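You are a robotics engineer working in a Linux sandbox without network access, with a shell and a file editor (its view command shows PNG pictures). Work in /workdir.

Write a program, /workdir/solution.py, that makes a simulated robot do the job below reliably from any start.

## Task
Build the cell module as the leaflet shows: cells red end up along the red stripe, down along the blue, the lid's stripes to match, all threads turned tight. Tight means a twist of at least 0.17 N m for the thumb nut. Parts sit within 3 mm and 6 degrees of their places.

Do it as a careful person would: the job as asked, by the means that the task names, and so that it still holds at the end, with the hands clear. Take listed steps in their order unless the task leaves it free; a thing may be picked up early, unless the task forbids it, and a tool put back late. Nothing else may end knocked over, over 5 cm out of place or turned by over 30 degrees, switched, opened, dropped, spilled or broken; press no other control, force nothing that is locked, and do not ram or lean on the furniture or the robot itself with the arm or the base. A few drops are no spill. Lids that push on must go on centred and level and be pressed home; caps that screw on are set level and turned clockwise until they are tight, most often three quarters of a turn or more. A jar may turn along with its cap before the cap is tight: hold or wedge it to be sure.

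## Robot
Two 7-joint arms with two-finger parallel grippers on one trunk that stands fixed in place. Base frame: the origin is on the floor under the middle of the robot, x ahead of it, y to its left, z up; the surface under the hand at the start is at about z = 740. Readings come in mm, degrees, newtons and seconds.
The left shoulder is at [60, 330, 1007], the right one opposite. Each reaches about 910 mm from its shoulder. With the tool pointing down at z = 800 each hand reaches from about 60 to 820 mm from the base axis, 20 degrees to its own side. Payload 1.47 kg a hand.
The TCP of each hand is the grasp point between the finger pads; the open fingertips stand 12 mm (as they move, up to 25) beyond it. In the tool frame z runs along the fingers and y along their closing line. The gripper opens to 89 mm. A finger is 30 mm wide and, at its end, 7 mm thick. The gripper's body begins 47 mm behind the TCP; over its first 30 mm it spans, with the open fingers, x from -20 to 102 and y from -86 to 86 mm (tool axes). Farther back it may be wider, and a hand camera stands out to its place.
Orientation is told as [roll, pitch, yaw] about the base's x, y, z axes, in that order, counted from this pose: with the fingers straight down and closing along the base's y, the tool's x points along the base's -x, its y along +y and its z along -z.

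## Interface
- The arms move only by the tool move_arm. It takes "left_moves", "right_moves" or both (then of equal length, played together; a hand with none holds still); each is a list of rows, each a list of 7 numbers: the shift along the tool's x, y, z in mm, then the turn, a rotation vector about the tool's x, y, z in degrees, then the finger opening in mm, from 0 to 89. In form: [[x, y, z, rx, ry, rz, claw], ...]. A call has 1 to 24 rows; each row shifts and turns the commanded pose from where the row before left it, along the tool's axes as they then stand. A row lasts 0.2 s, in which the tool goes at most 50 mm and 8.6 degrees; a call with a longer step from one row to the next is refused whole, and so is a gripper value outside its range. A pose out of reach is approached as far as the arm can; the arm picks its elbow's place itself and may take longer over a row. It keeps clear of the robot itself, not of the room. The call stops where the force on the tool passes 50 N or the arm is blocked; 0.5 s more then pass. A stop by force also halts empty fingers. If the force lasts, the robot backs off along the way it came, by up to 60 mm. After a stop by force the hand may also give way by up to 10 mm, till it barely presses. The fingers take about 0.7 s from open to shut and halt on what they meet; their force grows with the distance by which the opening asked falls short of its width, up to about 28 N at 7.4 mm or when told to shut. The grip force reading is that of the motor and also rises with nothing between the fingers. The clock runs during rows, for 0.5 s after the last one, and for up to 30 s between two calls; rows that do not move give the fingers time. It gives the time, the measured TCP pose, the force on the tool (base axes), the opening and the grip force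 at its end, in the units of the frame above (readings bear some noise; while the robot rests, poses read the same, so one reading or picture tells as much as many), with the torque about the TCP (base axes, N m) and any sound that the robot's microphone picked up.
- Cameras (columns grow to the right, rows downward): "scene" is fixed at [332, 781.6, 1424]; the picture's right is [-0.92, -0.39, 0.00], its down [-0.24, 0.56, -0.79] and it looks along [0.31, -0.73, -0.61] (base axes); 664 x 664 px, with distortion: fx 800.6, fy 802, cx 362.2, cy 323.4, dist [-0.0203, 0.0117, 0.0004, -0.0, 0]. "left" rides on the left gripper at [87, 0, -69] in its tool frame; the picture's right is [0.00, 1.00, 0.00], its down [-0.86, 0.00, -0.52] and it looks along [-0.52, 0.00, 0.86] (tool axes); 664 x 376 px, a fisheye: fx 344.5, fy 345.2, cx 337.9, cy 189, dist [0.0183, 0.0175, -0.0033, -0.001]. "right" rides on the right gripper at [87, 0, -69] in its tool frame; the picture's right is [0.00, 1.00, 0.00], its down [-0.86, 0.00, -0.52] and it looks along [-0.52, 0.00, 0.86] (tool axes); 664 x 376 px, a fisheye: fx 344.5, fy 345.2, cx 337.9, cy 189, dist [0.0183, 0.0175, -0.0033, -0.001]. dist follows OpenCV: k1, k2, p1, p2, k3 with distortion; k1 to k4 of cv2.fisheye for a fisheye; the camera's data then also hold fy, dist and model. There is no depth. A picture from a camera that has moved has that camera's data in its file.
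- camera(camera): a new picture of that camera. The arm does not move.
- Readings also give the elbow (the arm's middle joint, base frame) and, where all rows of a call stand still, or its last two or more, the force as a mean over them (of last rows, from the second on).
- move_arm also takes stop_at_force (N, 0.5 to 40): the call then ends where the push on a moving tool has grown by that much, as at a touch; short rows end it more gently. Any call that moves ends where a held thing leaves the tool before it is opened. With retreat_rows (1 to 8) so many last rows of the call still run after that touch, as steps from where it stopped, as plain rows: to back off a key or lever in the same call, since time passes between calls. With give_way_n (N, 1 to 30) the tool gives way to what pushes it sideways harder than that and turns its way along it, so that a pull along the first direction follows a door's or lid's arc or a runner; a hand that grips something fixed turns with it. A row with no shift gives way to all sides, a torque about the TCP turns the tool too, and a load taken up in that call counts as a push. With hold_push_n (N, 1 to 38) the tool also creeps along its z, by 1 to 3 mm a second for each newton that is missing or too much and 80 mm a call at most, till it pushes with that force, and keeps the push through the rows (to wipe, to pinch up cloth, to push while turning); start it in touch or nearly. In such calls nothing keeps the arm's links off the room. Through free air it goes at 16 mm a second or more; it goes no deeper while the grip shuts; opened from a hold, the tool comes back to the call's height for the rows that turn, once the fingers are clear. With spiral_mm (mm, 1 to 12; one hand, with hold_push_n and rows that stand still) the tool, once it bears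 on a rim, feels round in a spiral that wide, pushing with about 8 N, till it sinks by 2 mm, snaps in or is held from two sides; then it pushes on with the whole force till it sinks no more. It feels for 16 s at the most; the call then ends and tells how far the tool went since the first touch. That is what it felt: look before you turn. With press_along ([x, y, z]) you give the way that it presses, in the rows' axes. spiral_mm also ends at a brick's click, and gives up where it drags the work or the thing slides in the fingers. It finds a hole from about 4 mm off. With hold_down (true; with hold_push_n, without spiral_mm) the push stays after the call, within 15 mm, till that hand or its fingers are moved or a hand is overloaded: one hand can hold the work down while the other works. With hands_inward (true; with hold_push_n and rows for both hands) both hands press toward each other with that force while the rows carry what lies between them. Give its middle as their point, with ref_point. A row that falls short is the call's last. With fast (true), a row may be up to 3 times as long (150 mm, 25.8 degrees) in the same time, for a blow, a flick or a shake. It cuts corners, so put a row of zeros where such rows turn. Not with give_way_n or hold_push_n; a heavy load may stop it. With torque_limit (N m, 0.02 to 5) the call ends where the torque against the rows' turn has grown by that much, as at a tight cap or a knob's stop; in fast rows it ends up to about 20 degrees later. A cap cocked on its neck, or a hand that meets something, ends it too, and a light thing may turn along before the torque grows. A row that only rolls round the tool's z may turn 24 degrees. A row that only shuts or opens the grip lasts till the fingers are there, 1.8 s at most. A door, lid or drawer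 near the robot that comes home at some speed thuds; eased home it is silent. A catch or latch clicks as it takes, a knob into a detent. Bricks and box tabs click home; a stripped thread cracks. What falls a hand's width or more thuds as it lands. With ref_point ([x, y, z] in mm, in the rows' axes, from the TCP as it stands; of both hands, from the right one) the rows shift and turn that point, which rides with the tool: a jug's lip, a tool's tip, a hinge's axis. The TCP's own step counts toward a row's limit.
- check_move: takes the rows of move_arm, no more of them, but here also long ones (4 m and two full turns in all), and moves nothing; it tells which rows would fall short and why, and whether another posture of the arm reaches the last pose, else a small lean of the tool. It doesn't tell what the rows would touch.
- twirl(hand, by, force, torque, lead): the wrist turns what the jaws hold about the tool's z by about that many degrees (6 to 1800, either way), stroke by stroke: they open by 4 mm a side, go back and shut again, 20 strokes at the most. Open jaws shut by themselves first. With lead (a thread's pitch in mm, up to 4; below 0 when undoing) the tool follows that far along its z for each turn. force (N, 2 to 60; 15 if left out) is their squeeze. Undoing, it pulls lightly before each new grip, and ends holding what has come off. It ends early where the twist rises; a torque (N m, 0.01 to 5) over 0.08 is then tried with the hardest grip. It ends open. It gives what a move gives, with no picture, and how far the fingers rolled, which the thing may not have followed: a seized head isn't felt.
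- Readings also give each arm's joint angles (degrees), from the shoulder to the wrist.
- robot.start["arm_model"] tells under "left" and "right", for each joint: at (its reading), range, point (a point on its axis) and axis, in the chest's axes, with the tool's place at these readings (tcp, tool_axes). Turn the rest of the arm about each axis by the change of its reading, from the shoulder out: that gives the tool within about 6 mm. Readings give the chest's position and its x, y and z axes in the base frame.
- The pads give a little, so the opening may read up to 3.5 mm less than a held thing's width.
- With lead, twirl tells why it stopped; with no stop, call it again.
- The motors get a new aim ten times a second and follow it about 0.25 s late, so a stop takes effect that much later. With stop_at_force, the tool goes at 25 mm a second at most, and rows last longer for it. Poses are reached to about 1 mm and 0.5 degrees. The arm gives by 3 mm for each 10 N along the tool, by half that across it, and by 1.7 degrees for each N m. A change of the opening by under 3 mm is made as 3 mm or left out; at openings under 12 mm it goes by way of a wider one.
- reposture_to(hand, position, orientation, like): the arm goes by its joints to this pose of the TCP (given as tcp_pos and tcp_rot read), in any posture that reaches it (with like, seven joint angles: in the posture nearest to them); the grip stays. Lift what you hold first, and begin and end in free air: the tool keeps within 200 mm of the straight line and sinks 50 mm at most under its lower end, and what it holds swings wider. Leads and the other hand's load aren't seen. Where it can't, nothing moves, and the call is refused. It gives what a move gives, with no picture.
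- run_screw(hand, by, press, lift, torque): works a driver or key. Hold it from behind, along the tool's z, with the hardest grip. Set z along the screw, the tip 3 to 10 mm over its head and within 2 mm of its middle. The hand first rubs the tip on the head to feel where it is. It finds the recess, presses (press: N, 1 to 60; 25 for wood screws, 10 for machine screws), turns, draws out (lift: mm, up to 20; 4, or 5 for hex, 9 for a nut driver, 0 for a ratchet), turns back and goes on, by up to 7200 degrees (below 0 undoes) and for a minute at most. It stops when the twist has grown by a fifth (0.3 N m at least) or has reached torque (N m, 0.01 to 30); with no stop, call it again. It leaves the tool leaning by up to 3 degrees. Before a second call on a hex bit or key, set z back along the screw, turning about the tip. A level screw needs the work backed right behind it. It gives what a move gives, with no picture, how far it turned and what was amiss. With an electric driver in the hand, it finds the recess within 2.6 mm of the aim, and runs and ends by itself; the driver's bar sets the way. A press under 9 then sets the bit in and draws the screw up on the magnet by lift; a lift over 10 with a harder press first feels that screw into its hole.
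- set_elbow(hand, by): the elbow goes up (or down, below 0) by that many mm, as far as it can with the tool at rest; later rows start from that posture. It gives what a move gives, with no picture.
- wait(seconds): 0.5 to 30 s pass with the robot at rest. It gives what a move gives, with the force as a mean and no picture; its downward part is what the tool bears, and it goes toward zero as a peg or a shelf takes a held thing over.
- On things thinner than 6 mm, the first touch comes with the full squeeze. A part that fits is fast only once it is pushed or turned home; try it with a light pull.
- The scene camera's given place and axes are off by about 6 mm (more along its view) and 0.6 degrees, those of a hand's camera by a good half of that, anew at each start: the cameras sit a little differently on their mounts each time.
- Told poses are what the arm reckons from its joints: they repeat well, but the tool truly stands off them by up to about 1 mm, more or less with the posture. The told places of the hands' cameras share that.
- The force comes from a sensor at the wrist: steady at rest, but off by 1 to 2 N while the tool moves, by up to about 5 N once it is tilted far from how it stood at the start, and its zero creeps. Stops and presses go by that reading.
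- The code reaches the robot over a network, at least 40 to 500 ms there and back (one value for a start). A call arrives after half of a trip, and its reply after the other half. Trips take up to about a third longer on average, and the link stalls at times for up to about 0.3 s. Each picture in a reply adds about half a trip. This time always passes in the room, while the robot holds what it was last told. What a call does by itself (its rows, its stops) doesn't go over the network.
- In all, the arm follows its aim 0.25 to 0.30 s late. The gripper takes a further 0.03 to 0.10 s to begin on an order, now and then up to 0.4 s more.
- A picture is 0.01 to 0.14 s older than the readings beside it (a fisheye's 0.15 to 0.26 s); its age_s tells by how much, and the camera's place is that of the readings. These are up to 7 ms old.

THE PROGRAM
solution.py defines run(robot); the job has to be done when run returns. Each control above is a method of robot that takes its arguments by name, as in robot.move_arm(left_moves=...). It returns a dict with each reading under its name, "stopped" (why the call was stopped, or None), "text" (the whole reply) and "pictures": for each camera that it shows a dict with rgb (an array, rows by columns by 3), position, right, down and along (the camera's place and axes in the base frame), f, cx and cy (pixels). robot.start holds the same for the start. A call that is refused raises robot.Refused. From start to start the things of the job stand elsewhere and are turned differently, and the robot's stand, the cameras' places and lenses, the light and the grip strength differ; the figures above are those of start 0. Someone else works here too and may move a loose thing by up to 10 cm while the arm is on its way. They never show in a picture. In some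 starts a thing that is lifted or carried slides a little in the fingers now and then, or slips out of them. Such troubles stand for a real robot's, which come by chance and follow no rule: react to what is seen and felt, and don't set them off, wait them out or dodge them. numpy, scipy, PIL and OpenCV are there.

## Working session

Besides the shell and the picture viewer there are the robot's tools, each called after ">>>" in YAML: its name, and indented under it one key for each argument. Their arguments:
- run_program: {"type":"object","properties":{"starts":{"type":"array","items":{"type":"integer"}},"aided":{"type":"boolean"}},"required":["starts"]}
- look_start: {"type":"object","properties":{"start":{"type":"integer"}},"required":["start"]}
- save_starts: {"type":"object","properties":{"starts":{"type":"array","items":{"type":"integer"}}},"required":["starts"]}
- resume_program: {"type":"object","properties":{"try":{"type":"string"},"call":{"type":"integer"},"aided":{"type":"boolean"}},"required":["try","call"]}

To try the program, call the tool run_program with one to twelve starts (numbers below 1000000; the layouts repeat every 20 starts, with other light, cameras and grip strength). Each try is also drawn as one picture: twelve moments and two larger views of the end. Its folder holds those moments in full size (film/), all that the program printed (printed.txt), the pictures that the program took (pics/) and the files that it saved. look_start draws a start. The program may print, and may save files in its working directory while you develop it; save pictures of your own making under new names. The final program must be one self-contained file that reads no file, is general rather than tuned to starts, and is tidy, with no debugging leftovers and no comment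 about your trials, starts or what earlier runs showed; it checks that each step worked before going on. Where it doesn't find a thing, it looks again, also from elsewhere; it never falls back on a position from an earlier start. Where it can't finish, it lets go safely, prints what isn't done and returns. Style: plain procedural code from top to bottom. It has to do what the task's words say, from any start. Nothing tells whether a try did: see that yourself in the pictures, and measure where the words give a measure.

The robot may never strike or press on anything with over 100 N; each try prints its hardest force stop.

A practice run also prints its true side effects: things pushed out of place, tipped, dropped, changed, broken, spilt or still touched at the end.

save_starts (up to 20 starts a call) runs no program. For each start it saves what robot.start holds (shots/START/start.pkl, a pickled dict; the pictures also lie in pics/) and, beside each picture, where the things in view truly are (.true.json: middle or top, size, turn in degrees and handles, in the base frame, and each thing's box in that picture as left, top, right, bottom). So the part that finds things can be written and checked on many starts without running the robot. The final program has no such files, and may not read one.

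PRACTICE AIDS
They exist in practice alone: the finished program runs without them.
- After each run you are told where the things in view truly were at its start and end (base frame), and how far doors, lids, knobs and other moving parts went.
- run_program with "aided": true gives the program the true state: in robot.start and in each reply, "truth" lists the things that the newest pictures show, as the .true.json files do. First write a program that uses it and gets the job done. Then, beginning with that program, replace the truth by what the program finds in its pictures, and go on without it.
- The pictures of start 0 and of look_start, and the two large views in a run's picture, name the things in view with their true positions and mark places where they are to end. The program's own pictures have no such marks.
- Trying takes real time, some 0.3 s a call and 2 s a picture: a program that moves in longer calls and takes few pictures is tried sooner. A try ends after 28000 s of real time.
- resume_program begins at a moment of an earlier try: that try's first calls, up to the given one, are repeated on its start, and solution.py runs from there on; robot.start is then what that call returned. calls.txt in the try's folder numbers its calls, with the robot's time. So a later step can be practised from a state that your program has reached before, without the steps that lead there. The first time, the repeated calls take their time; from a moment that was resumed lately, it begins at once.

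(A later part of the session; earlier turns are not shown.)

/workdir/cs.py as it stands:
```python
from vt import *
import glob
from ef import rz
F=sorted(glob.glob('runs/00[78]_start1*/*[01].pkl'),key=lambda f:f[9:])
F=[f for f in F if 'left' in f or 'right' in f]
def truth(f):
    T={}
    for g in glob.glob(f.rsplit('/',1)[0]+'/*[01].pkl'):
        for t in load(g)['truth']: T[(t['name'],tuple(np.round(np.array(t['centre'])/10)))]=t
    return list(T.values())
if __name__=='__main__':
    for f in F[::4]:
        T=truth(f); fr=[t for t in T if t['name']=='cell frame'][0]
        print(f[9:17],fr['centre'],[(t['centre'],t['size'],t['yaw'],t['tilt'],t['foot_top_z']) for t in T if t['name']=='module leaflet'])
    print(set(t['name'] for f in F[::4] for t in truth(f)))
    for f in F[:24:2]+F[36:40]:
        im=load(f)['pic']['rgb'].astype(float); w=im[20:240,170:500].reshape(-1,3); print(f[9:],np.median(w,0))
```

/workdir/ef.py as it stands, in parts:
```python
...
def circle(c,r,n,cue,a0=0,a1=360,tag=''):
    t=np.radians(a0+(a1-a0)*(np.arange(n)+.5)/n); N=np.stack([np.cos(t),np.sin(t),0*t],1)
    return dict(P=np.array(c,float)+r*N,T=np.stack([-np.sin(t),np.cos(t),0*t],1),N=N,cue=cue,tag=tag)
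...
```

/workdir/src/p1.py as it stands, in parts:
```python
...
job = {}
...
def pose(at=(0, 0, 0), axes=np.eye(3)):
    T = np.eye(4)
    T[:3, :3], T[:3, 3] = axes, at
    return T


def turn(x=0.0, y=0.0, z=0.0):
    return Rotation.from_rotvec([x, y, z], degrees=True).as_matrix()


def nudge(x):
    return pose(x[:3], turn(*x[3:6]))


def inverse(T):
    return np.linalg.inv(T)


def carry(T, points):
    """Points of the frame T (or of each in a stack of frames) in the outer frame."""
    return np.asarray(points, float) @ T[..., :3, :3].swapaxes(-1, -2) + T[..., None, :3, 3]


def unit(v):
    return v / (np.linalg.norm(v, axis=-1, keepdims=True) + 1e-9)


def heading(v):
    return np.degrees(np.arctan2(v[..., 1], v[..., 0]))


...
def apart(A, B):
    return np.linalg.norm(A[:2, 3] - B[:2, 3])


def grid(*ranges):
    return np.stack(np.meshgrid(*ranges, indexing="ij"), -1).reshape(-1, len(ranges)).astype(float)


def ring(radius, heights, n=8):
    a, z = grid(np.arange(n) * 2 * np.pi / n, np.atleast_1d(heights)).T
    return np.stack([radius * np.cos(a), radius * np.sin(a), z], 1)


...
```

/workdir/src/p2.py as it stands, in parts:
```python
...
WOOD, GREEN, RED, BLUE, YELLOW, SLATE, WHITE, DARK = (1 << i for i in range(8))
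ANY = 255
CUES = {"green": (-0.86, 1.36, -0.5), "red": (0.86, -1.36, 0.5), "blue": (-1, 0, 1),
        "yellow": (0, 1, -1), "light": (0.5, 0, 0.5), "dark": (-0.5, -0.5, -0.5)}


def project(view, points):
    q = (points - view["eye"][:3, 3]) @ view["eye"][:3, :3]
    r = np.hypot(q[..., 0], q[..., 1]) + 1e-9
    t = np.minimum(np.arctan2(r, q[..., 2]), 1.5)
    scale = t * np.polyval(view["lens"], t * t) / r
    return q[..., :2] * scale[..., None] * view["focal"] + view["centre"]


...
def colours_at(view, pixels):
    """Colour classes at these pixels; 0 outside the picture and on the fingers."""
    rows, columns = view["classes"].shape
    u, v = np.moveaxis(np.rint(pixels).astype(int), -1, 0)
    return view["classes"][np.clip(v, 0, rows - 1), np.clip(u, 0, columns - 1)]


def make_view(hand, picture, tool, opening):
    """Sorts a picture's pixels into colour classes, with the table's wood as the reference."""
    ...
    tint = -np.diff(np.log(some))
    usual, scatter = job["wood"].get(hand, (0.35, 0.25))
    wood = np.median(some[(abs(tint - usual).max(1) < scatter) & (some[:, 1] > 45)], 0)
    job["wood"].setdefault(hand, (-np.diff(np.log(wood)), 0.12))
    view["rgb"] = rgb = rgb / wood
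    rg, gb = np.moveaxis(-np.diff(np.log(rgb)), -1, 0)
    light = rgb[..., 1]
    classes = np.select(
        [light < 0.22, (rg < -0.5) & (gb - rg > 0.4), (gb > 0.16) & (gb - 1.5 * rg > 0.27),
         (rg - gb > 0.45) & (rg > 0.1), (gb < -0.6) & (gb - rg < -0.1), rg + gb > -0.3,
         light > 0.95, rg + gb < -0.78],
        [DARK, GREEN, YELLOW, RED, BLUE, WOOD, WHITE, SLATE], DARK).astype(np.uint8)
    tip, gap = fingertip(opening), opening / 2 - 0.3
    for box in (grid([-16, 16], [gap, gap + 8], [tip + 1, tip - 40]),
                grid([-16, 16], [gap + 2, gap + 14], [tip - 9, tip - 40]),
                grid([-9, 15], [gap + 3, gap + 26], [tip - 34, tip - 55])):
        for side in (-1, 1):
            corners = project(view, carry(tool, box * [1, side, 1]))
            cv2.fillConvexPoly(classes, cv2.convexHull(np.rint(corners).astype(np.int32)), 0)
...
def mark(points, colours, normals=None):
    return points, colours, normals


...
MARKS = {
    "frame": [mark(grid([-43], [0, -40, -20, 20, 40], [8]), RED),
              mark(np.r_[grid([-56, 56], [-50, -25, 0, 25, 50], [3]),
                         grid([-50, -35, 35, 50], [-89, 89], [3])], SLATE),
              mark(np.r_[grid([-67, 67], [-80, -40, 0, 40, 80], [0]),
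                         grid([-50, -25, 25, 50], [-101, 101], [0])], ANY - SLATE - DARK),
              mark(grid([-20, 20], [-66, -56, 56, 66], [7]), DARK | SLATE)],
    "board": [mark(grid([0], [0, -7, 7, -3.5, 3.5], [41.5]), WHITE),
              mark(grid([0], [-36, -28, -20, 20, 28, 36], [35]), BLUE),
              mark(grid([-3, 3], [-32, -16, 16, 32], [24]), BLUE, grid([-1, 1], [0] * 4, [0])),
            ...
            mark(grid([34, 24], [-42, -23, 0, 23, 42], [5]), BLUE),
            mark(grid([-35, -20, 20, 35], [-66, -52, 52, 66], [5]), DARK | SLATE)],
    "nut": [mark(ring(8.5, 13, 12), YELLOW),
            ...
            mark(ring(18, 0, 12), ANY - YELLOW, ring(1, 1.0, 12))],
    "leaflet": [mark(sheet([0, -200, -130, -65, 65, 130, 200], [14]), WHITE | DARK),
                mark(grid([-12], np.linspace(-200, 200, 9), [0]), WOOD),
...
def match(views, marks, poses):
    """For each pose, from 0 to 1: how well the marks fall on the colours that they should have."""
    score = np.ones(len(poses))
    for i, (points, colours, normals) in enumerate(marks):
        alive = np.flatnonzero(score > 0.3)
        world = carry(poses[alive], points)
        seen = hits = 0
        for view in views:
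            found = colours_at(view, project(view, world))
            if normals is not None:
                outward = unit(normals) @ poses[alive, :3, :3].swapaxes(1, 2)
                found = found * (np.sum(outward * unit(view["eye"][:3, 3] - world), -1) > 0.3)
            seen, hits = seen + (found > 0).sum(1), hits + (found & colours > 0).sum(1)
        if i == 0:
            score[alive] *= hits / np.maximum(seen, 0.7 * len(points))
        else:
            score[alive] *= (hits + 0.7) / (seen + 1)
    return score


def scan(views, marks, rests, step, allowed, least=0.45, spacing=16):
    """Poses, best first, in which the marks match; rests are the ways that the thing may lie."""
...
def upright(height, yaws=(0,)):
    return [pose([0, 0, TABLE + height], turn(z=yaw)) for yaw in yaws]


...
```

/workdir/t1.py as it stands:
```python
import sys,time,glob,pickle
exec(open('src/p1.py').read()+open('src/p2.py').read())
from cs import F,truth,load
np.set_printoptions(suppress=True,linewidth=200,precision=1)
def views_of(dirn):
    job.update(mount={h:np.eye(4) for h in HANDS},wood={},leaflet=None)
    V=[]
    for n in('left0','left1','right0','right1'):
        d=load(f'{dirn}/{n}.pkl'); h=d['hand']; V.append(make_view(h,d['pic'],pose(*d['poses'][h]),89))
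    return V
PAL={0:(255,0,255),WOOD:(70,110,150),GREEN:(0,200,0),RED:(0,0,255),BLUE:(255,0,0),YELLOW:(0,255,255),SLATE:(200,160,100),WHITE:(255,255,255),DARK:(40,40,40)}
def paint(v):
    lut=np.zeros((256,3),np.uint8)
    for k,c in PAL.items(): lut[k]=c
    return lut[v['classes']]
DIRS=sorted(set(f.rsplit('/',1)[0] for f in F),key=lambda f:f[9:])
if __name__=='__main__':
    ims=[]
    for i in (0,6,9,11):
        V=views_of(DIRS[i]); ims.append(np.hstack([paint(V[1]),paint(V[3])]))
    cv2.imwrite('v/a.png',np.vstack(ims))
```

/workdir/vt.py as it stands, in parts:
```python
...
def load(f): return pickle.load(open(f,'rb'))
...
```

```bash
cd /workdir && cat > t3.py <<'E'
from t1 import *
HR=np.array([3.05,1.14,1.8,-.01,-.32,-.11]); HL=np.array([-3.3,4.2,2.85,-.08,.15,.3])
job.update(mount={'right':nudge(HR),'left':nudge(HL)},wood={},leaflet=None)
def vw(f):
    d=load(f); h=d['hand']; v=make_view(h,d['pic'],pose(*d['poses'][h]),d['r'][h+'_gripper_width']); v['raw']=d['pic']['rgb']; v['truth']=d['truth']; return v
def crop(v,c,half,sc,pts=(),cls=False,gain=1.6):
    im=paint(v) if cls else np.clip(v['raw'][:,:,::-1]*gain,0,255).astype(np.uint8)
    c=project(v,np.array(c,float)); M=np.array([[sc,0,sc*(half-c[0])],[0,sc,sc*(half-c[1])]])
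    im=cv2.warpAffine(im,M,(2*half*sc,2*half*sc),flags=cv2.INTER_NEAREST if cls else cv2.INTER_CUBIC)
    for i,P in enumerate(pts):
        for p in (project(v,P) if P.shape[-1]==3 else P): cv2.circle(im,tuple(np.rint(M@np.r_[p,1]).astype(int).tolist()),1 if len(pts)<3 else 2,[(0,255,0),(255,0,255),(0,255,255),(0,128,255),(255,255,0)][i%5],-1)
    return im
if __name__=='__main__':
  ims=[]
  for f in ['runs/005_start3/b0.pkl','runs/005_start3/b1.pkl','runs/003_start3/fl05.pkl','runs/003_start3/fl08.pkl']:
    v=vw(f); T=pose([383,-31,744],turn(z=-4))
    r=scan([v],MARKS['board'],upright(5,range(0,180,3)),2,on_bench,least=.3,spacing=50)
    if r: T=r[0]['pose']; print(T[:3,3],heading(T[:3,0]),r[0]['score'],[round(match([v],[m if i else m],T[None])[0],2) for i,m in enumerate(MARKS['board'])])
    ims.append(np.vstack([crop(v,T[:3,3]+[0,0,25],100,2,[carry(T,m[0]) for m in MARKS['board']],c) for c in(0,1)]))
  cv2.imwrite('v/a.png',np.hstack(ims))
E
python3 t3.py
```

```text
[382. -30. 745.] 0.0 0.6088066666666666 [np.float64(1.0), np.float64(1.0), np.float64(0.0), np.float64(1.0), np.float64(1.0)]
[382. -34. 745.] 162.0 0.6129975 [np.float64(1.0), np.float64(0.95), np.float64(0.54), np.float64(0.71), np.float64(0.71)]
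[384. -28. 745.] 1.5000000000000002 0.794987542857143 [np.float64(1.0), np.float64(1.0), np.float64(0.71), np.float64(0.71), np.float64(1.0)]
```

View /workdir/v/a.png

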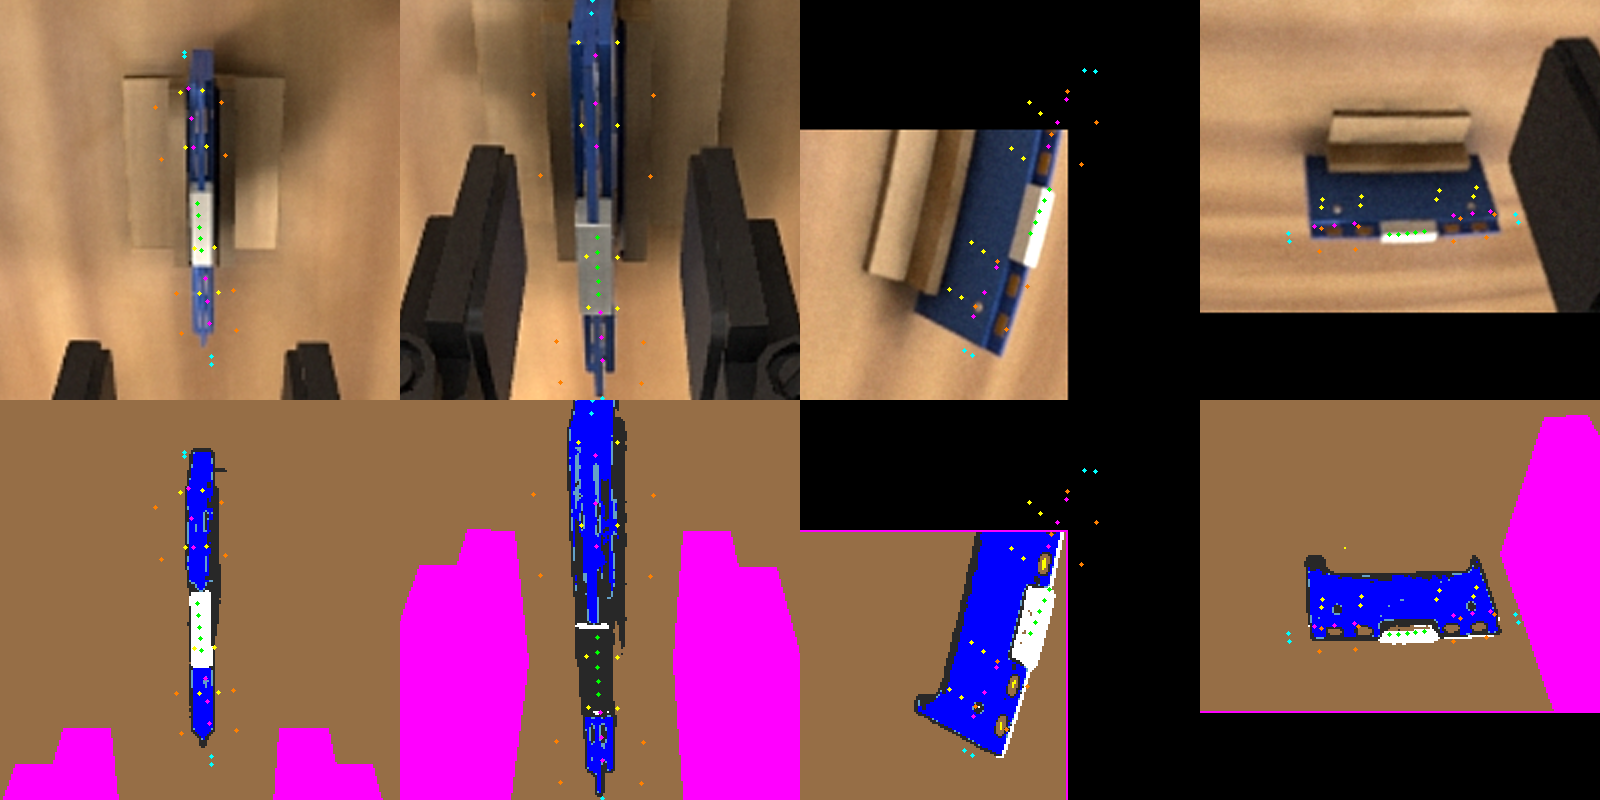

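```bash
cd /workdir && python3 - <<'E'
s=open('src/p2.py').read()
s=s.replace("light > 0.95,","light > 0.7,")
s=s.replace("(gb > 0.16) & (gb - 1.5 * rg > 0.27),","(gb > 0.17) & (gb - rg > 0.25) & (gb + rg > -0.08),")
s=s.replace("""        [light < 0.22, (rg < -0.5) & (gb - rg > 0.4), (gb > 0.17) & (gb - rg > 0.25) & (gb + rg > -0.08),
         (rg - gb > 0.45) & (rg > 0.1), (gb < -0.6) & (gb - rg < -0.1), rg + gb > -0.3,
         light > 0.7, rg + gb < -0.78],
        [DARK, GREEN, YELLOW, RED, BLUE, WOOD, WHITE, SLATE], DARK).astype(np.uint8)""",
"""        [light < 0.22, (rg < -0.4) & (gb - rg > 0.4), (gb - rg > 0.25) & (gb > 0.17) & (gb + rg > -0.08),
         (rg - gb > 0.45) & (rg > 0.1), (gb < -0.6) & (gb - rg < -0.1), rg + gb > -0.3,
         (rg + gb < -0.78) & (light < 1.1), light > 0.7],
        [DARK, GREEN, YELLOW, RED, BLUE, WOOD, SLATE, WHITE], DARK).astype(np.uint8)""")
s=s.replace("ANY = 255\n","NEUTRAL, ANY = SLATE | WHITE | DARK, 255\n")
s=s.replace(""", ANY - SLATE - DARK),
              mark(grid([-20, 20], [-66, -56, 56, 66], [7]), DARK | SLATE)],""",""", ANY - NEUTRAL),
              mark(grid([-20, 20], [-66, -56, 56, 66], [7]), NEUTRAL)],""")
s=s.replace("[3])], SLATE),","[3])], NEUTRAL),")
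s=s.replace("[0, -7, 7, -3.5, 3.5], [41.5]), WHITE)","[0, -7, 7, -3.5, 3.5], [41.5]), NEUTRAL)")
s=s.replace("[-36, -28, -20, 20, 28, 36], [35]), BLUE)","[-36, -28, -20, 20, 28, 36], [33]), BLUE)")
s=s.replace("[5]), DARK | SLATE)]","[5]), NEUTRAL)]")
s=s.replace("[14]), WHITE | DARK)","[14]), NEUTRAL)")
s=s.replace("(hits + 0.7) / (seen + 1)","(hits + 0.85) / (seen + 1)")
s=s.replace("""CUES = {"green": (-0.86, 1.36, -0.5), "red": (0.86, -1.36, 0.5), "blue": (-1, 0, 1),
        "yellow": (0, 1, -1), "light": (0.5, 0, 0.5), "dark": (-0.5, -0.5, -0.5)}
""","")
open('src/p2.py','w').write(s)
E
cat > src/p3.py <<'E'
# ---------------------------------------------------------------- measuring things by their edges

# cue: weights of red, green and blue, and a ceiling; it is higher inside an edge than outside
CUES = {"green": ([-0.86, 1.36, -0.5], 9), "red": ([0.86, -1.36, 0.5], 9), "blue": ([-1, 0, 1], 9),
        "not wood": ([-1, 0, 1], 0.7), "yellow": ([0, 1, -1], 9), "light": ([0.5, 0, 0.5], 9),
        "dark": ([-0.5, -0.5, -0.5], 9)}
SOCKETS = {"grey cell": grid([27], [-34.5, -11.5, 11.5, 34.5], [7]),
           "red cell": grid([-27], [-34.5, -11.5, 11.5, 34.5], [7])}


def line(a, b, outward, cue, n=12):
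    along = np.subtract(b, a)
    points = a + (np.arange(n)[:, None] + 0.5) / n * along
    return points, np.tile(unit(along), (n, 1)), np.tile(outward, (n, 1)), cue


def circle(centre, radius, cue, n=24):
    outward = ring(1, 0, n)
    return centre + radius * outward, np.cross([0, 0, 1], outward), outward, cue


def box(half_x, half_y, low, high, eye, cue, n=12, x=0):
    """The outline of a box: its lower edge where a side faces the eye, else its upper edge."""
    edges = []
    for outward in ring(1, 0, 4):
        middle = outward * [half_x, half_y, 0] + [x, 0, 0]
        middle[2] = low if outward @ (eye - middle) > 0 else high
        along = 0.92 * np.cross([0, 0, 1], outward) * [half_x, half_y, 0]
        edges.append(line(middle - along, middle + along, outward, cue, n))
    return edges


def tube(radius, low, high, eye, cue):
    """The near arc of a cylinder's foot, the far arc of its top and its two flanks."""
    points, along, outward, _ = circle(np.zeros(3), radius, cue, 32)
    points[:, 2] = np.where(np.sum(outward * (eye - points), 1) > 0, low, high)
    edges = [(points, along, outward, cue)]
    reach = np.hypot(eye[0], eye[1])
    for side in (-1, 1) if reach > 4 * radius else ():
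        outward = turn(z=heading(eye) + side * np.degrees(np.arccos(radius / reach)))[:, 0]
        edges.append(line(radius * outward + [0, 0, low], radius * outward + [0, 0, high], outward, cue))
    return edges


def edges_of(shape, eye):
    if shape == "nest":
        return box(60, 94, 0, 3, eye, "not wood", 24)
    if shape == "frame":
        edges = [circle(s + [0, 0, 13], 9.85, "dark", 16) for row in SOCKETS.values() for s in row]
        for side, cue in ((-1, "red"), (1, "blue")):
            edges.append(line([46 * side, -44, 8], [46 * side, 44, 8], [side, 0, 0], cue, 24))
            edges += [line([41.5 * side, 46 * end, 8], [45 * side, 46 * end, 8], [0, end, 0], cue, 5)
                      for end in (-1, 1)]
        return edges
    if shape == "board":
        return box(3, 39, 0, 35, eye, "blue") + box(3, 11, 36, 42, eye, "light", 8)
    if shape == "lid":
        return (box(42, 72, 0, 5, eye, "not wood") + box(8, 15.5, 5, 23, eye, "yellow", 8)
                + box(8, 46, 5, 5, eye, "red", x=-29) + box(8, 46, 5, 5, eye, "blue", x=29))
    if shape == "nut":
        return tube(12, 0, 13, eye, "yellow") + [circle([0, 0, 13], 3.7, "dark", 16)]
    if shape == "red cell":
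        return tube(9.2, 0, 62, eye, "green")[1:] + [circle([0, 0, 65], 9.2, "red", 32)]
    return tube(9.2, 0, 62, eye, "green")[1:] + [circle([0, 0, 65], 8.4, "light", 32)]


def find_edges(view, T, shape, window):
    """Looks across each edge of the shape for the strongest step of its cue."""
    found = []
    steps = np.arange(-window - 1, window + 1.1, 0.5)
    for points, along, outward, cue in edges_of(shape, carry(inverse(T), view["eye"][None, :3, 3])[0]):
        pixels, ahead, aside = (project(view, carry(T, points + 0.2 * d)) for d in (0, along, outward))
        across = unit((ahead - pixels)[:, ::-1] * [1, -1])
        across *= np.sign(np.sum(across * (aside - pixels), 1))[:, None]
        probe = pixels[:, None] + steps[:, None] * across[:, None]
        if cue not in view:
            view[cue] = np.minimum(view["rgb"] @ np.float32(CUES[cue][0]), CUES[cue][1])
        level = map_coordinates(view[cue], [probe[..., 1], probe[..., 0]], order=1, mode="nearest")
        drop = level[:, :-2] - level[:, 2:]
        k = drop[:, 1:-1].argmax(1) + 1
        before, peak, after = (drop[np.arange(len(k)), k + d] for d in (-1, 0, 1))
        offset = steps[k + 1] + 0.25 * (before - after) / np.minimum(before - 2 * peak + after, -1e-6)
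        good = (peak > 0.015) & (peak >= before) & (peak >= after) & (colours_at(view, pixels) > 0)
        found.append((points[good], (pixels + offset[:, None] * across)[good], across[good]))
    return [np.concatenate(column) for column in zip(*found)]


def fit_edges(model, spread, windows, x=None):
    """Fits x, expected within spread of zero, so that model(x), a list of (view, pose, shape),
    lies on the edges in the pictures. Gives x and the number of edge points that agree."""
    x = np.zeros(len(spread)) if x is None else x
    firmness = 1 / np.square(spread)
    for window in windows:
        found = [find_edges(*item, window) for item in model(x)]

        def misfit(x):
            return np.concatenate([np.sum((project(view, carry(T, points)) - pixels) * across, 1)
                                   for (view, T, _), (points, pixels, across) in zip(model(x), found)])

        for _ in range(3):
            r = misfit(x)
            J = np.stack([(misfit(x + 1e-3 * d) - r) / 1e-3 for d in np.eye(len(x))], 1)
            weight = 1 / (1 + (4 * r / window) ** 2)
            x = x - np.linalg.solve(J.T @ (J * weight[:, None]) + np.diag(firmness),
                                    J.T @ (weight * r) + firmness * x)
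    return x, int(np.sum(abs(misfit(x)) < 1))


def measure(views, T, shape, spread, windows=(6, 4, 2, 2)):
    """The pose T made to fit the pictures; spread tells how far it may be off, in its own axes."""
    x, agreeing = fit_edges(lambda x: [(v, T @ nudge(x), shape) for v in views], spread, windows)
    return T @ nudge(x), agreeing


def fit_mount(views, frame):
    """The camera's true seat on its mount and the frame's pose, from views on all sides of it."""
    def model(x, shapes):
        seen = [dict(view, eye=view["told"] @ nudge(x[:6])) for view in views]
        poses = {"nest": frame @ pose(x[6:9], turn(z=x[9]))}
        poses["frame"] = poses["nest"] @ pose([x[10], x[11], 0], turn(z=x[12]))
        return [(view, poses[shape], shape) for view in seen for shape in shapes]

    spread = [5, 5, 5, 0.6, 0.6, 0.6, 10, 10, 3, 4, 0.7, 0.7, 0.5]
    x, _ = fit_edges(lambda x: model(x, ["nest"]), spread, (22, 12, 6, 3))
    x, agreeing = fit_edges(lambda x: model(x, ["nest", "frame"]), spread, (4, 3, 2, 2), x)
    return nudge(x[:6]), model(x, ["frame"])[0][1], agreeing


E
sed -i "s#open('src/p2.py').read())#open('src/p2.py').read()+open('src/p3.py').read())#" t1.py
cat > t4.py <<'E'
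from t3 import *
np.set_printoptions(precision=2)
def vec(T): return np.r_[T[:3,3],Rotation.from_matrix(T[:3,:3]).as_rotvec(degrees=True)]
def over(v,T,shapes,c,half,sc,w=2):
    pts=[[],[]]
    for s in shapes:
        pts[0]+= [carry(T,e[0]) for e in edges_of(s,carry(inverse(T),v['eye'][None,:3,3])[0])]; pts[1].append(find_edges(v,T,s,w)[1])
    return crop(v,carry(T,[c])[0],half,sc,[np.concatenate(p) for p in pts])
if __name__=='__main__':
  for h,n in(('r',13),('l',10)):
    V=[vw('runs/003_start3/f%s%02d.pkl'%(h,i)) for i in range(n)]
    print([ (v['tool'][:3,3].round().tolist(),round(heading(-v['tool'][:3,0]))) for v in V])
    for idx in (range(n),[0,1,2,3],[4,5,6,7],[1,3,5,8]):
        t0=time.time(); M,Fr,k=fit_mount([V[i] for i in idx],pose([555,25,740],turn(z=2))); print(h,vec(M),vec(Fr),k,round(time.time()-t0,1))
    M,Fr,k=fit_mount(V,pose([555,25,740],turn(z=2)))
    for v in V:
        v['eye']=v['told']@M; T,k=measure([v],Fr,'frame',[1,1,.1,.01,.01,.7],(4,3,2,2)); print(vec(inverse(Fr)@T)[[0,1,5]],k,end='; ')
    print()
  cv2.imwrite('v/a.png',np.hstack([over(V[i],Fr,['nest','frame'],[0,0,10],190,2) for i in(0,3)]))
E
python3 t4.py
```

```text
[([570.0, 30.0, 900.0], 0), ([580.0, 30.0, 868.0], 0), ([589.0, 30.0, 870.0], 0), ([542.0, 30.0, 880.0], 0), ([564.0, 16.0, 870.0], -45), ([550.0, 10.0, 868.0], -90), ([550.0, -21.0, 870.0], -90), ([535.0, 16.0, 870.0], -135), ([530.0, 30.0, 869.0], -180), ([500.0, 30.0, 870.0], -180), ([536.0, 44.0, 870.0], 135), ([536.0, 16.0, 900.0], -135), ([564.0, 16.0, 900.0], -45)]
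r [ 3.17  1.4   1.3   0.04 -0.36 -0.09] [550.05  28.6  738.31   0.     0.    -0.32] 2929 0.7
r [ 0.83  0.53  1.25 -0.   -0.15  0.16] [549.45  27.31 738.03   0.     0.    -0.41] 917 0.2
r [ 2.42  1.61  1.09  0.09 -0.14 -0.28] [549.83  28.62 738.58   0.     0.    -0.12] 902 0.2
r [ 3.06  1.8   1.12  0.06 -0.34 -0.12] [550.17  28.56 738.81   0.     0.    -0.3 ] 847 0.2
[0.   0.01 0.03] 161; [-0.02  0.31 -0.01] 166; [0.14 0.21 0.11] 172; [ 0.05 -0.04  0.08] 133; [-0.08  0.04 -0.04] 161; [-0.07 -0.05 -0.03] 159; [-0.19 -0.07 -0.03] 177; [-0.2  -0.09 -0.08] 129; [ 0.47 -0.16 -0.09] 124; [ 0.05 -0.11  0.02] 170; [ 0.27 -0.24 -0.18] 165; [ 0.06  0.02 -0.03] 146; [-0.22 -0.    0.05] 178; 
[([570.0, 30.0, 900.0], 0), ([580.0, 30.0, 868.0], 0), ([590.0, 30.0, 870.0], 0), ([540.0, 30.0, 880.0], 0), ([564.0, 44.0, 870.0], 45), ([550.0, 49.0, 868.0], 90), ([550.0, 81.0, 870.0], 90), ([536.0, 44.0, 870.0], 135), ([530.0, 30.0, 870.0], 180), ([550.0, 50.0, 900.0], 90)]
l [-2.85  4.1   2.66 -0.11  0.01  0.46] [549.09  29.51 739.14   0.     0.    -0.43] 2279 0.5
l [-1.07  3.96  2.78  0.01  0.01  0.41] [548.52  31.31 738.98   0.     0.    -0.36] 952 0.2
l [-2.85  4.17  2.12 -0.1  -0.    0.44] [549.16  29.32 739.49   0.     0.    -0.42] 930 0.2
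l [-3.61  4.48  2.3  -0.1   0.38 -0.04] [548.95  29.48 739.73   0.     0.     0.17] 866 0.2
[-0.03  0.15  0.04] 178; [-0.22 -0.04  0.03] 173; [0.07 0.08 0.04] 174; [-0.04  0.04 -0.03] 134; [ 0.26  0.01 -0.01] 177; [-0.07 -0.08 -0.01] 182; [-0.04 -0.1   0.01] 175; [-0.02  0.04  0.  ] 130; [ 0.05  0.09 -0.08] 107; [ 0.04 -0.13  0.04] 191; 
```

View /workdir/v/a.png

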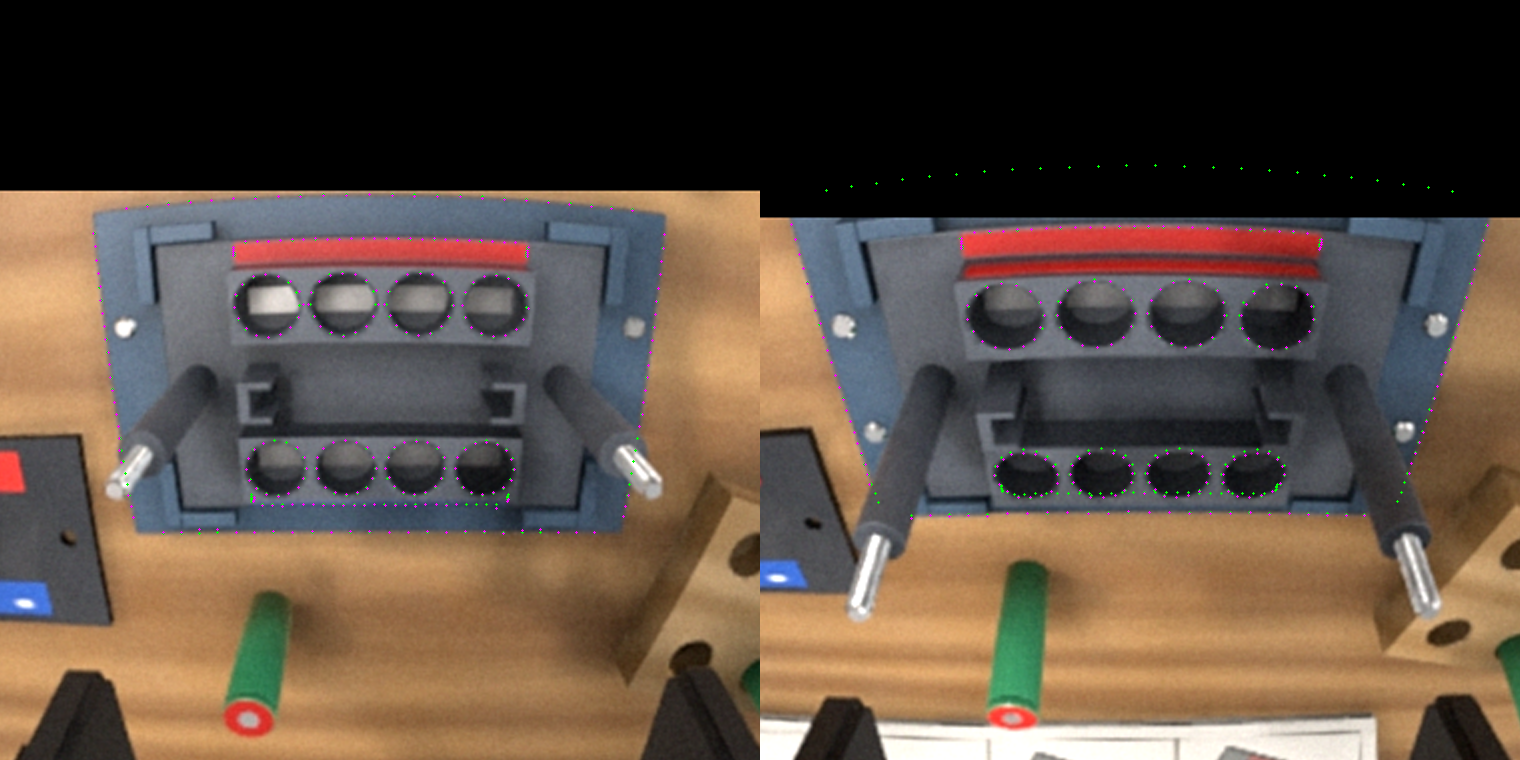

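```bash
cd /workdir && cat > t5.py <<'E'
from t4 import *
job['mount']={'right':nudge(np.array([3.17,1.4,1.3,.04,-.36,-.09])),'left':nudge(np.array([-2.85,4.1,2.66,-.11,.01,.46]))}
RESTS={'board':upright(5,range(0,180,3)),'grey cell':upright(6),'red cell':upright(3),'lid':upright(0,range(0,360,4)),'nut':upright(0)}
ims=[]
for d,k,names,c in(('005','board',['b0','b1','b2','b3','b4'],25),('005','red cell',['c0','c1','c2','c3','c4'],40),('006','lid',['d0','d1','d2','d3','d4'],5),('006','nut',['n00','n01','n02','n03','n04'],8)):
    row=[];held=None
    for n in names:
        v=vw(f'runs/{d}_start3/{n}.pkl'); dd=load(f'runs/{d}_start3/{n}.pkl'); w=dd['r'][v['hand']+'_gripper_width']
        if n==names[0]:
            r=scan([v],MARKS[k],RESTS[k],1.5,on_bench); r.sort(key=lambda f:apart(f['pose'],v['tool'])); T=r[0]['pose']; print(k,'scan',vec(T),r[0]['score'])
        if w>27:
            T,a=measure([v],T,k,[3,3,3 if 'cell' in k else 1,.01,.01,3 if k in('board','lid') else .01])
        else:
            if held is None: held=inverse(v['tool'])@T
            T0=v['tool']@held
            x,a=fit_edges(lambda x:[(v,v['tool']@nudge(x)@held,k)],[2,.5,3,.3,3,.5],(8,4,2,2)); T=v['tool']@nudge(x)@held; print('   held',x)
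        print(n,v['tool'][:3,3],w,vec(T),a)
        row.append(over(v,T,[k],[0,0,c],80 if k!='lid' else 160,4 if k!='lid' else 2)[::2,::2] if 0 else cv2.resize(over(v,T,[k],[0,0,c],80 if k!='lid' else 160,4 if k!='lid' else 2),(380,380),interpolation=cv2.INTER_AREA))
    ims.append(np.hstack(row))
cv2.imwrite('v/a.png',np.vstack(ims))
E
python3 t5.py
```

```text
board scan [382.5  -30.75 745.     0.     0.     0.  ] 0.7933849404761903
b0 [382.6 -29.9 879.6] 29.5 [382.57 -30.92 744.85  -0.    -0.    -4.08] 79
b1 [382.9 -31.3 794.6] 29.5 [382.18 -31.55 744.75  -0.     0.    -4.32] 63
   held [-0.3   0.75  0.2  -0.18  0.1   0.19]
b2 [382.9 -31.3 794.6] 6.0 [383.07 -31.82 744.54   0.09  -0.19  -4.51] 30
   held [-0.93  0.64 -0.47 -0.1   1.69  0.15]
b3 [382.2 -31.3 905.3] 6.0 [382.24 -31.06 855.93   1.68  -0.15  -4.47] 28
   held [-0.68  0.73 -0.17 -0.15  0.39 -0.13]
b4 [550.8  28.1 899.4] 6.0 [551.22  27.55 849.72   0.49  -0.46  -0.69] 29
red cell scan [448.65 120.75 743.     0.     0.     0.  ] 0.9736346153846153
c0 [449.3 122.4 880.2] 31.6 [448.84 123.29 737.61  -0.    -0.     0.  ] 27
c1 [448.4 122.8 809.4] 31.6 [448.39 126.64 735.58  -0.    -0.     0.  ] 37
   held [ 0.39  0.28 -1.09  0.09  2.31 -0.02]
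c2 [448.6 122.8 809.6] 18.4 [448.23 123.26 736.57  -2.31  -0.1    0.02] 28
   held [ 0.12  0.08 -0.66  0.17  2.76 -0.01]
c3 [448.  122.9 929.9] 18.4 [447.81 123.18 856.44  -2.66  -0.07   0.01] 29
   held [-0.13  0.24 -0.13  0.15  2.39 -0.02]
c4 [522.6  40.5 919.7] 18.4 [522.6   41.89 845.72  -1.99  -0.35   0.01] 31
lid scan [ 607.73 -154.44  740.      0.      0.     -2.15] 0.9631840909090909
d0 [ 608.1 -153.4  859.2] 36.0 [ 607.82 -154.63  739.69    0.     -0.     -2.18] 153
d1 [ 607.9 -154.1  771.2] 36.0 [ 608.02 -154.73  739.73   -0.     -0.     -2.16] 70
   held [ 0.08  0.22 -0.14  0.04 -0.15  0.04]
d2 [ 607.9 -154.1  771.3] 16.1 [ 608.22 -154.74  739.87   -0.15    0.04   -2.21] 75
   held [-0.42  0.57  0.3   0.04 -0.57  0.02]
d3 [ 608.3 -154.6  900.4] 16.1 [ 608.94 -155.99  868.54   -0.57    0.05   -2.19] 65
   held [-0.23  0.53 -0.4  -0.05 -0.29  0.02]
d4 [549.6  28.8 901. ] 16.1 [550.19  27.95 869.83   0.01   0.15  -0.38] 75
nut scan [ 610.25 -311.25  740.      0.      0.      0.  ] 0.9736346153846153
n00 [ 610.4 -314.6  830.1] 40.4 [ 610.69 -313.32  740.26    0.      0.      0.  ] 45
n01 [ 611.6 -313.9  766.9] 40.4 [ 610.32 -313.99  739.79    0.     -0.     -0.  ] 43
   held [-2.99  1.33  2.98 -0.15 -0.73 -0.01]
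n02 [ 611.7 -313.9  767.1] 24.0 [ 611.71 -317.34  736.81   -0.73   -0.15    0.01] 21
   held [-3.37  1.21  3.39 -0.13 -0.83 -0.01]
n03 [ 610.9 -314.5  897.3] 24.0 [ 610.78 -318.37  866.6    -0.83   -0.13    0.01] 26
   held [-3.85  1.56  3.96 -0.18 -1.28 -0.01]
n04 [549.4 -32.1 899.5] 24.0 [549.81 -36.51 868.22  -0.98  -0.48   0.01] 26
```

View /workdir/v/a.png

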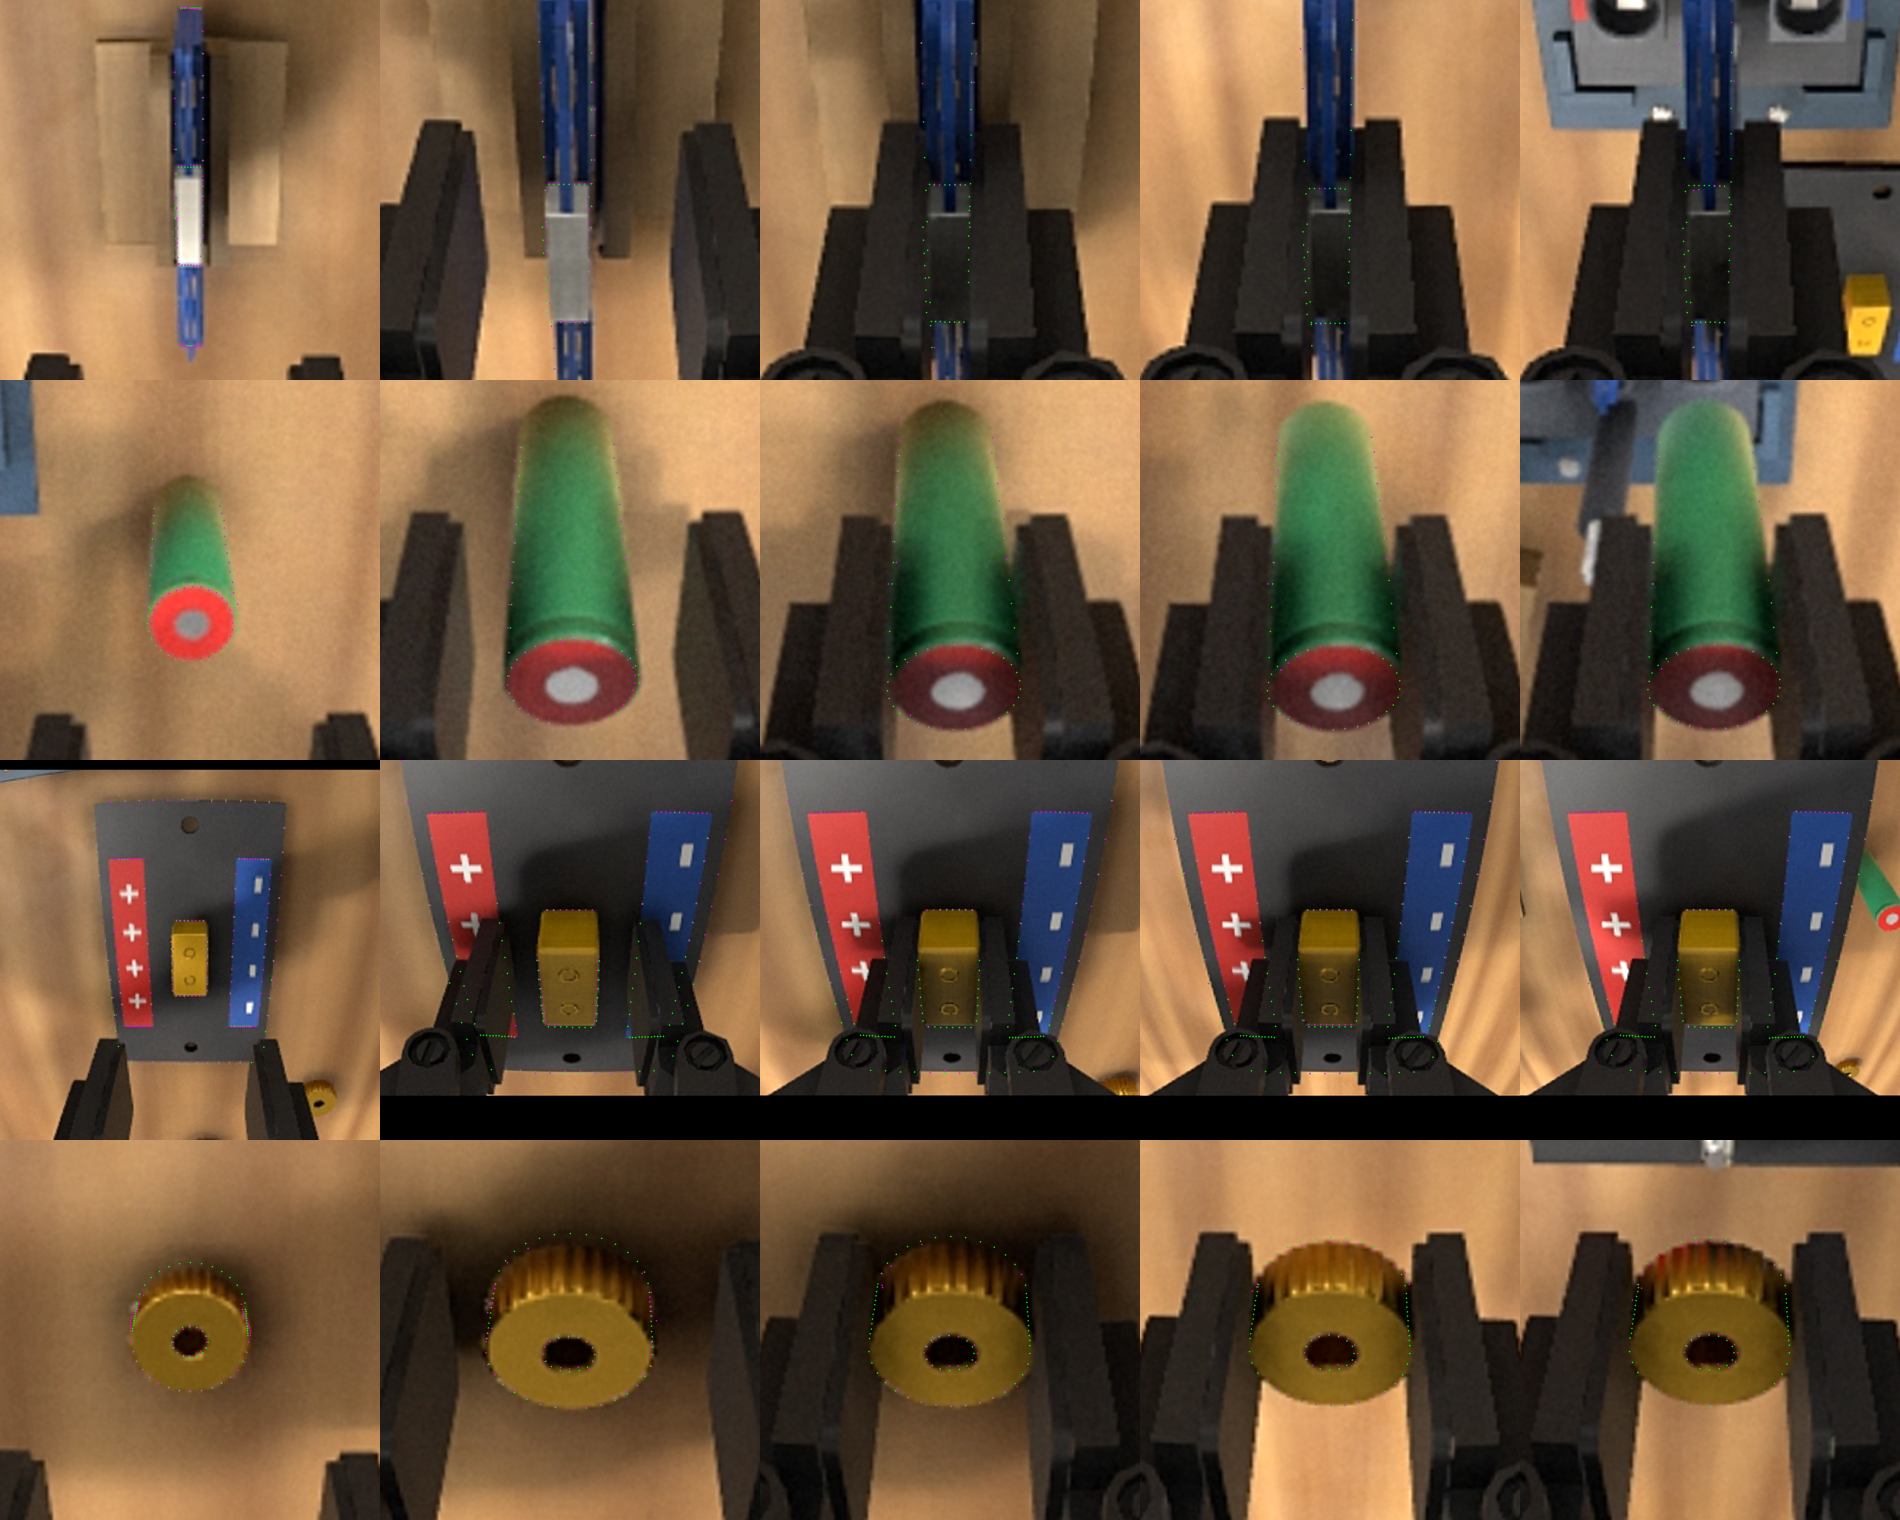

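```bash
cd /workdir && cat > t6.py <<'E'
from t4 import *
import t1
job['mount']={'right':nudge(np.array([3.17,1.4,1.3,.04,-.36,-.09])),'left':nudge(np.array([-2.85,4.1,2.66,-.11,.01,.46]))}
CUES['not red']=([.86*-1,1.36,-.5],0)
def rad(V,T,z,r,cue,sp=(3,3,3)):
    t1.edges_of=lambda s,e:[circle([0,0,z],r,cue,32)]
    def model(x): return [(v,T@pose(x[:3],np.diag([1+x[3]/r,1+x[3]/r,1])),'c') for v in V]
    x,a=fit_edges(model,[*sp,1],(8,4,2,2)); print(cue,T[:3,3]+x[:3],'r',round(r+x[3],2),a)
V=[vw(f'runs/005_start3/{n}.pkl') for n in('c0','c1')]
T=pose([448.5,122.5,740.]); rad(V,T,65,9,'red'); rad(V,T,65,3.8,'not red'); rad(V,T,65,3.8,'light')
V=[vw(f'runs/006_start3/{n}.pkl') for n in('n00','n01')]
T=pose([610.5,-313.5,740.]); rad(V,T,13,11.8,'yellow'); rad(V,T,13,3.4,'dark')
V=[vw(f'runs/003_start3/fl0{n}.pkl') for n in range(10)]
for p in([630,251,746],[619,212,746],[691,276,746],[680,237,746]): rad(V,pose(np.array(p)-[1,0,1]),65,8.2,'light')
for p in([646,-14,740],[449,123,740],[670,199,746]): rad(V,pose(np.array(p)-[1,0,1]),65,8.8,'red')
E
python3 t6.py
```

```text
red [448.78 122.51 739.3 ] r 8.43 64
not red [448.78 122.39 739.7 ] r 3.43 63
light [448.71 122.6  739.6 ] r 3.48 64
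yellow [ 610.49 -312.75  740.11] r 12.42 46
dark [ 610.7  -313.1   740.54] r 3.37 56
light [630.86 250.18 745.56] r 7.84 177
light [620.2  211.94 745.38] r 7.87 220
light [691.15 274.02 745.99] r 7.61 121
light [678.94 235.35 744.87] r 7.97 103
red [644.9  -14.88 739.59] r 8.34 256
red [449.68 122.91 739.86] r 8.3 64
red [669.53 196.76 745.85] r 7.08 101
```

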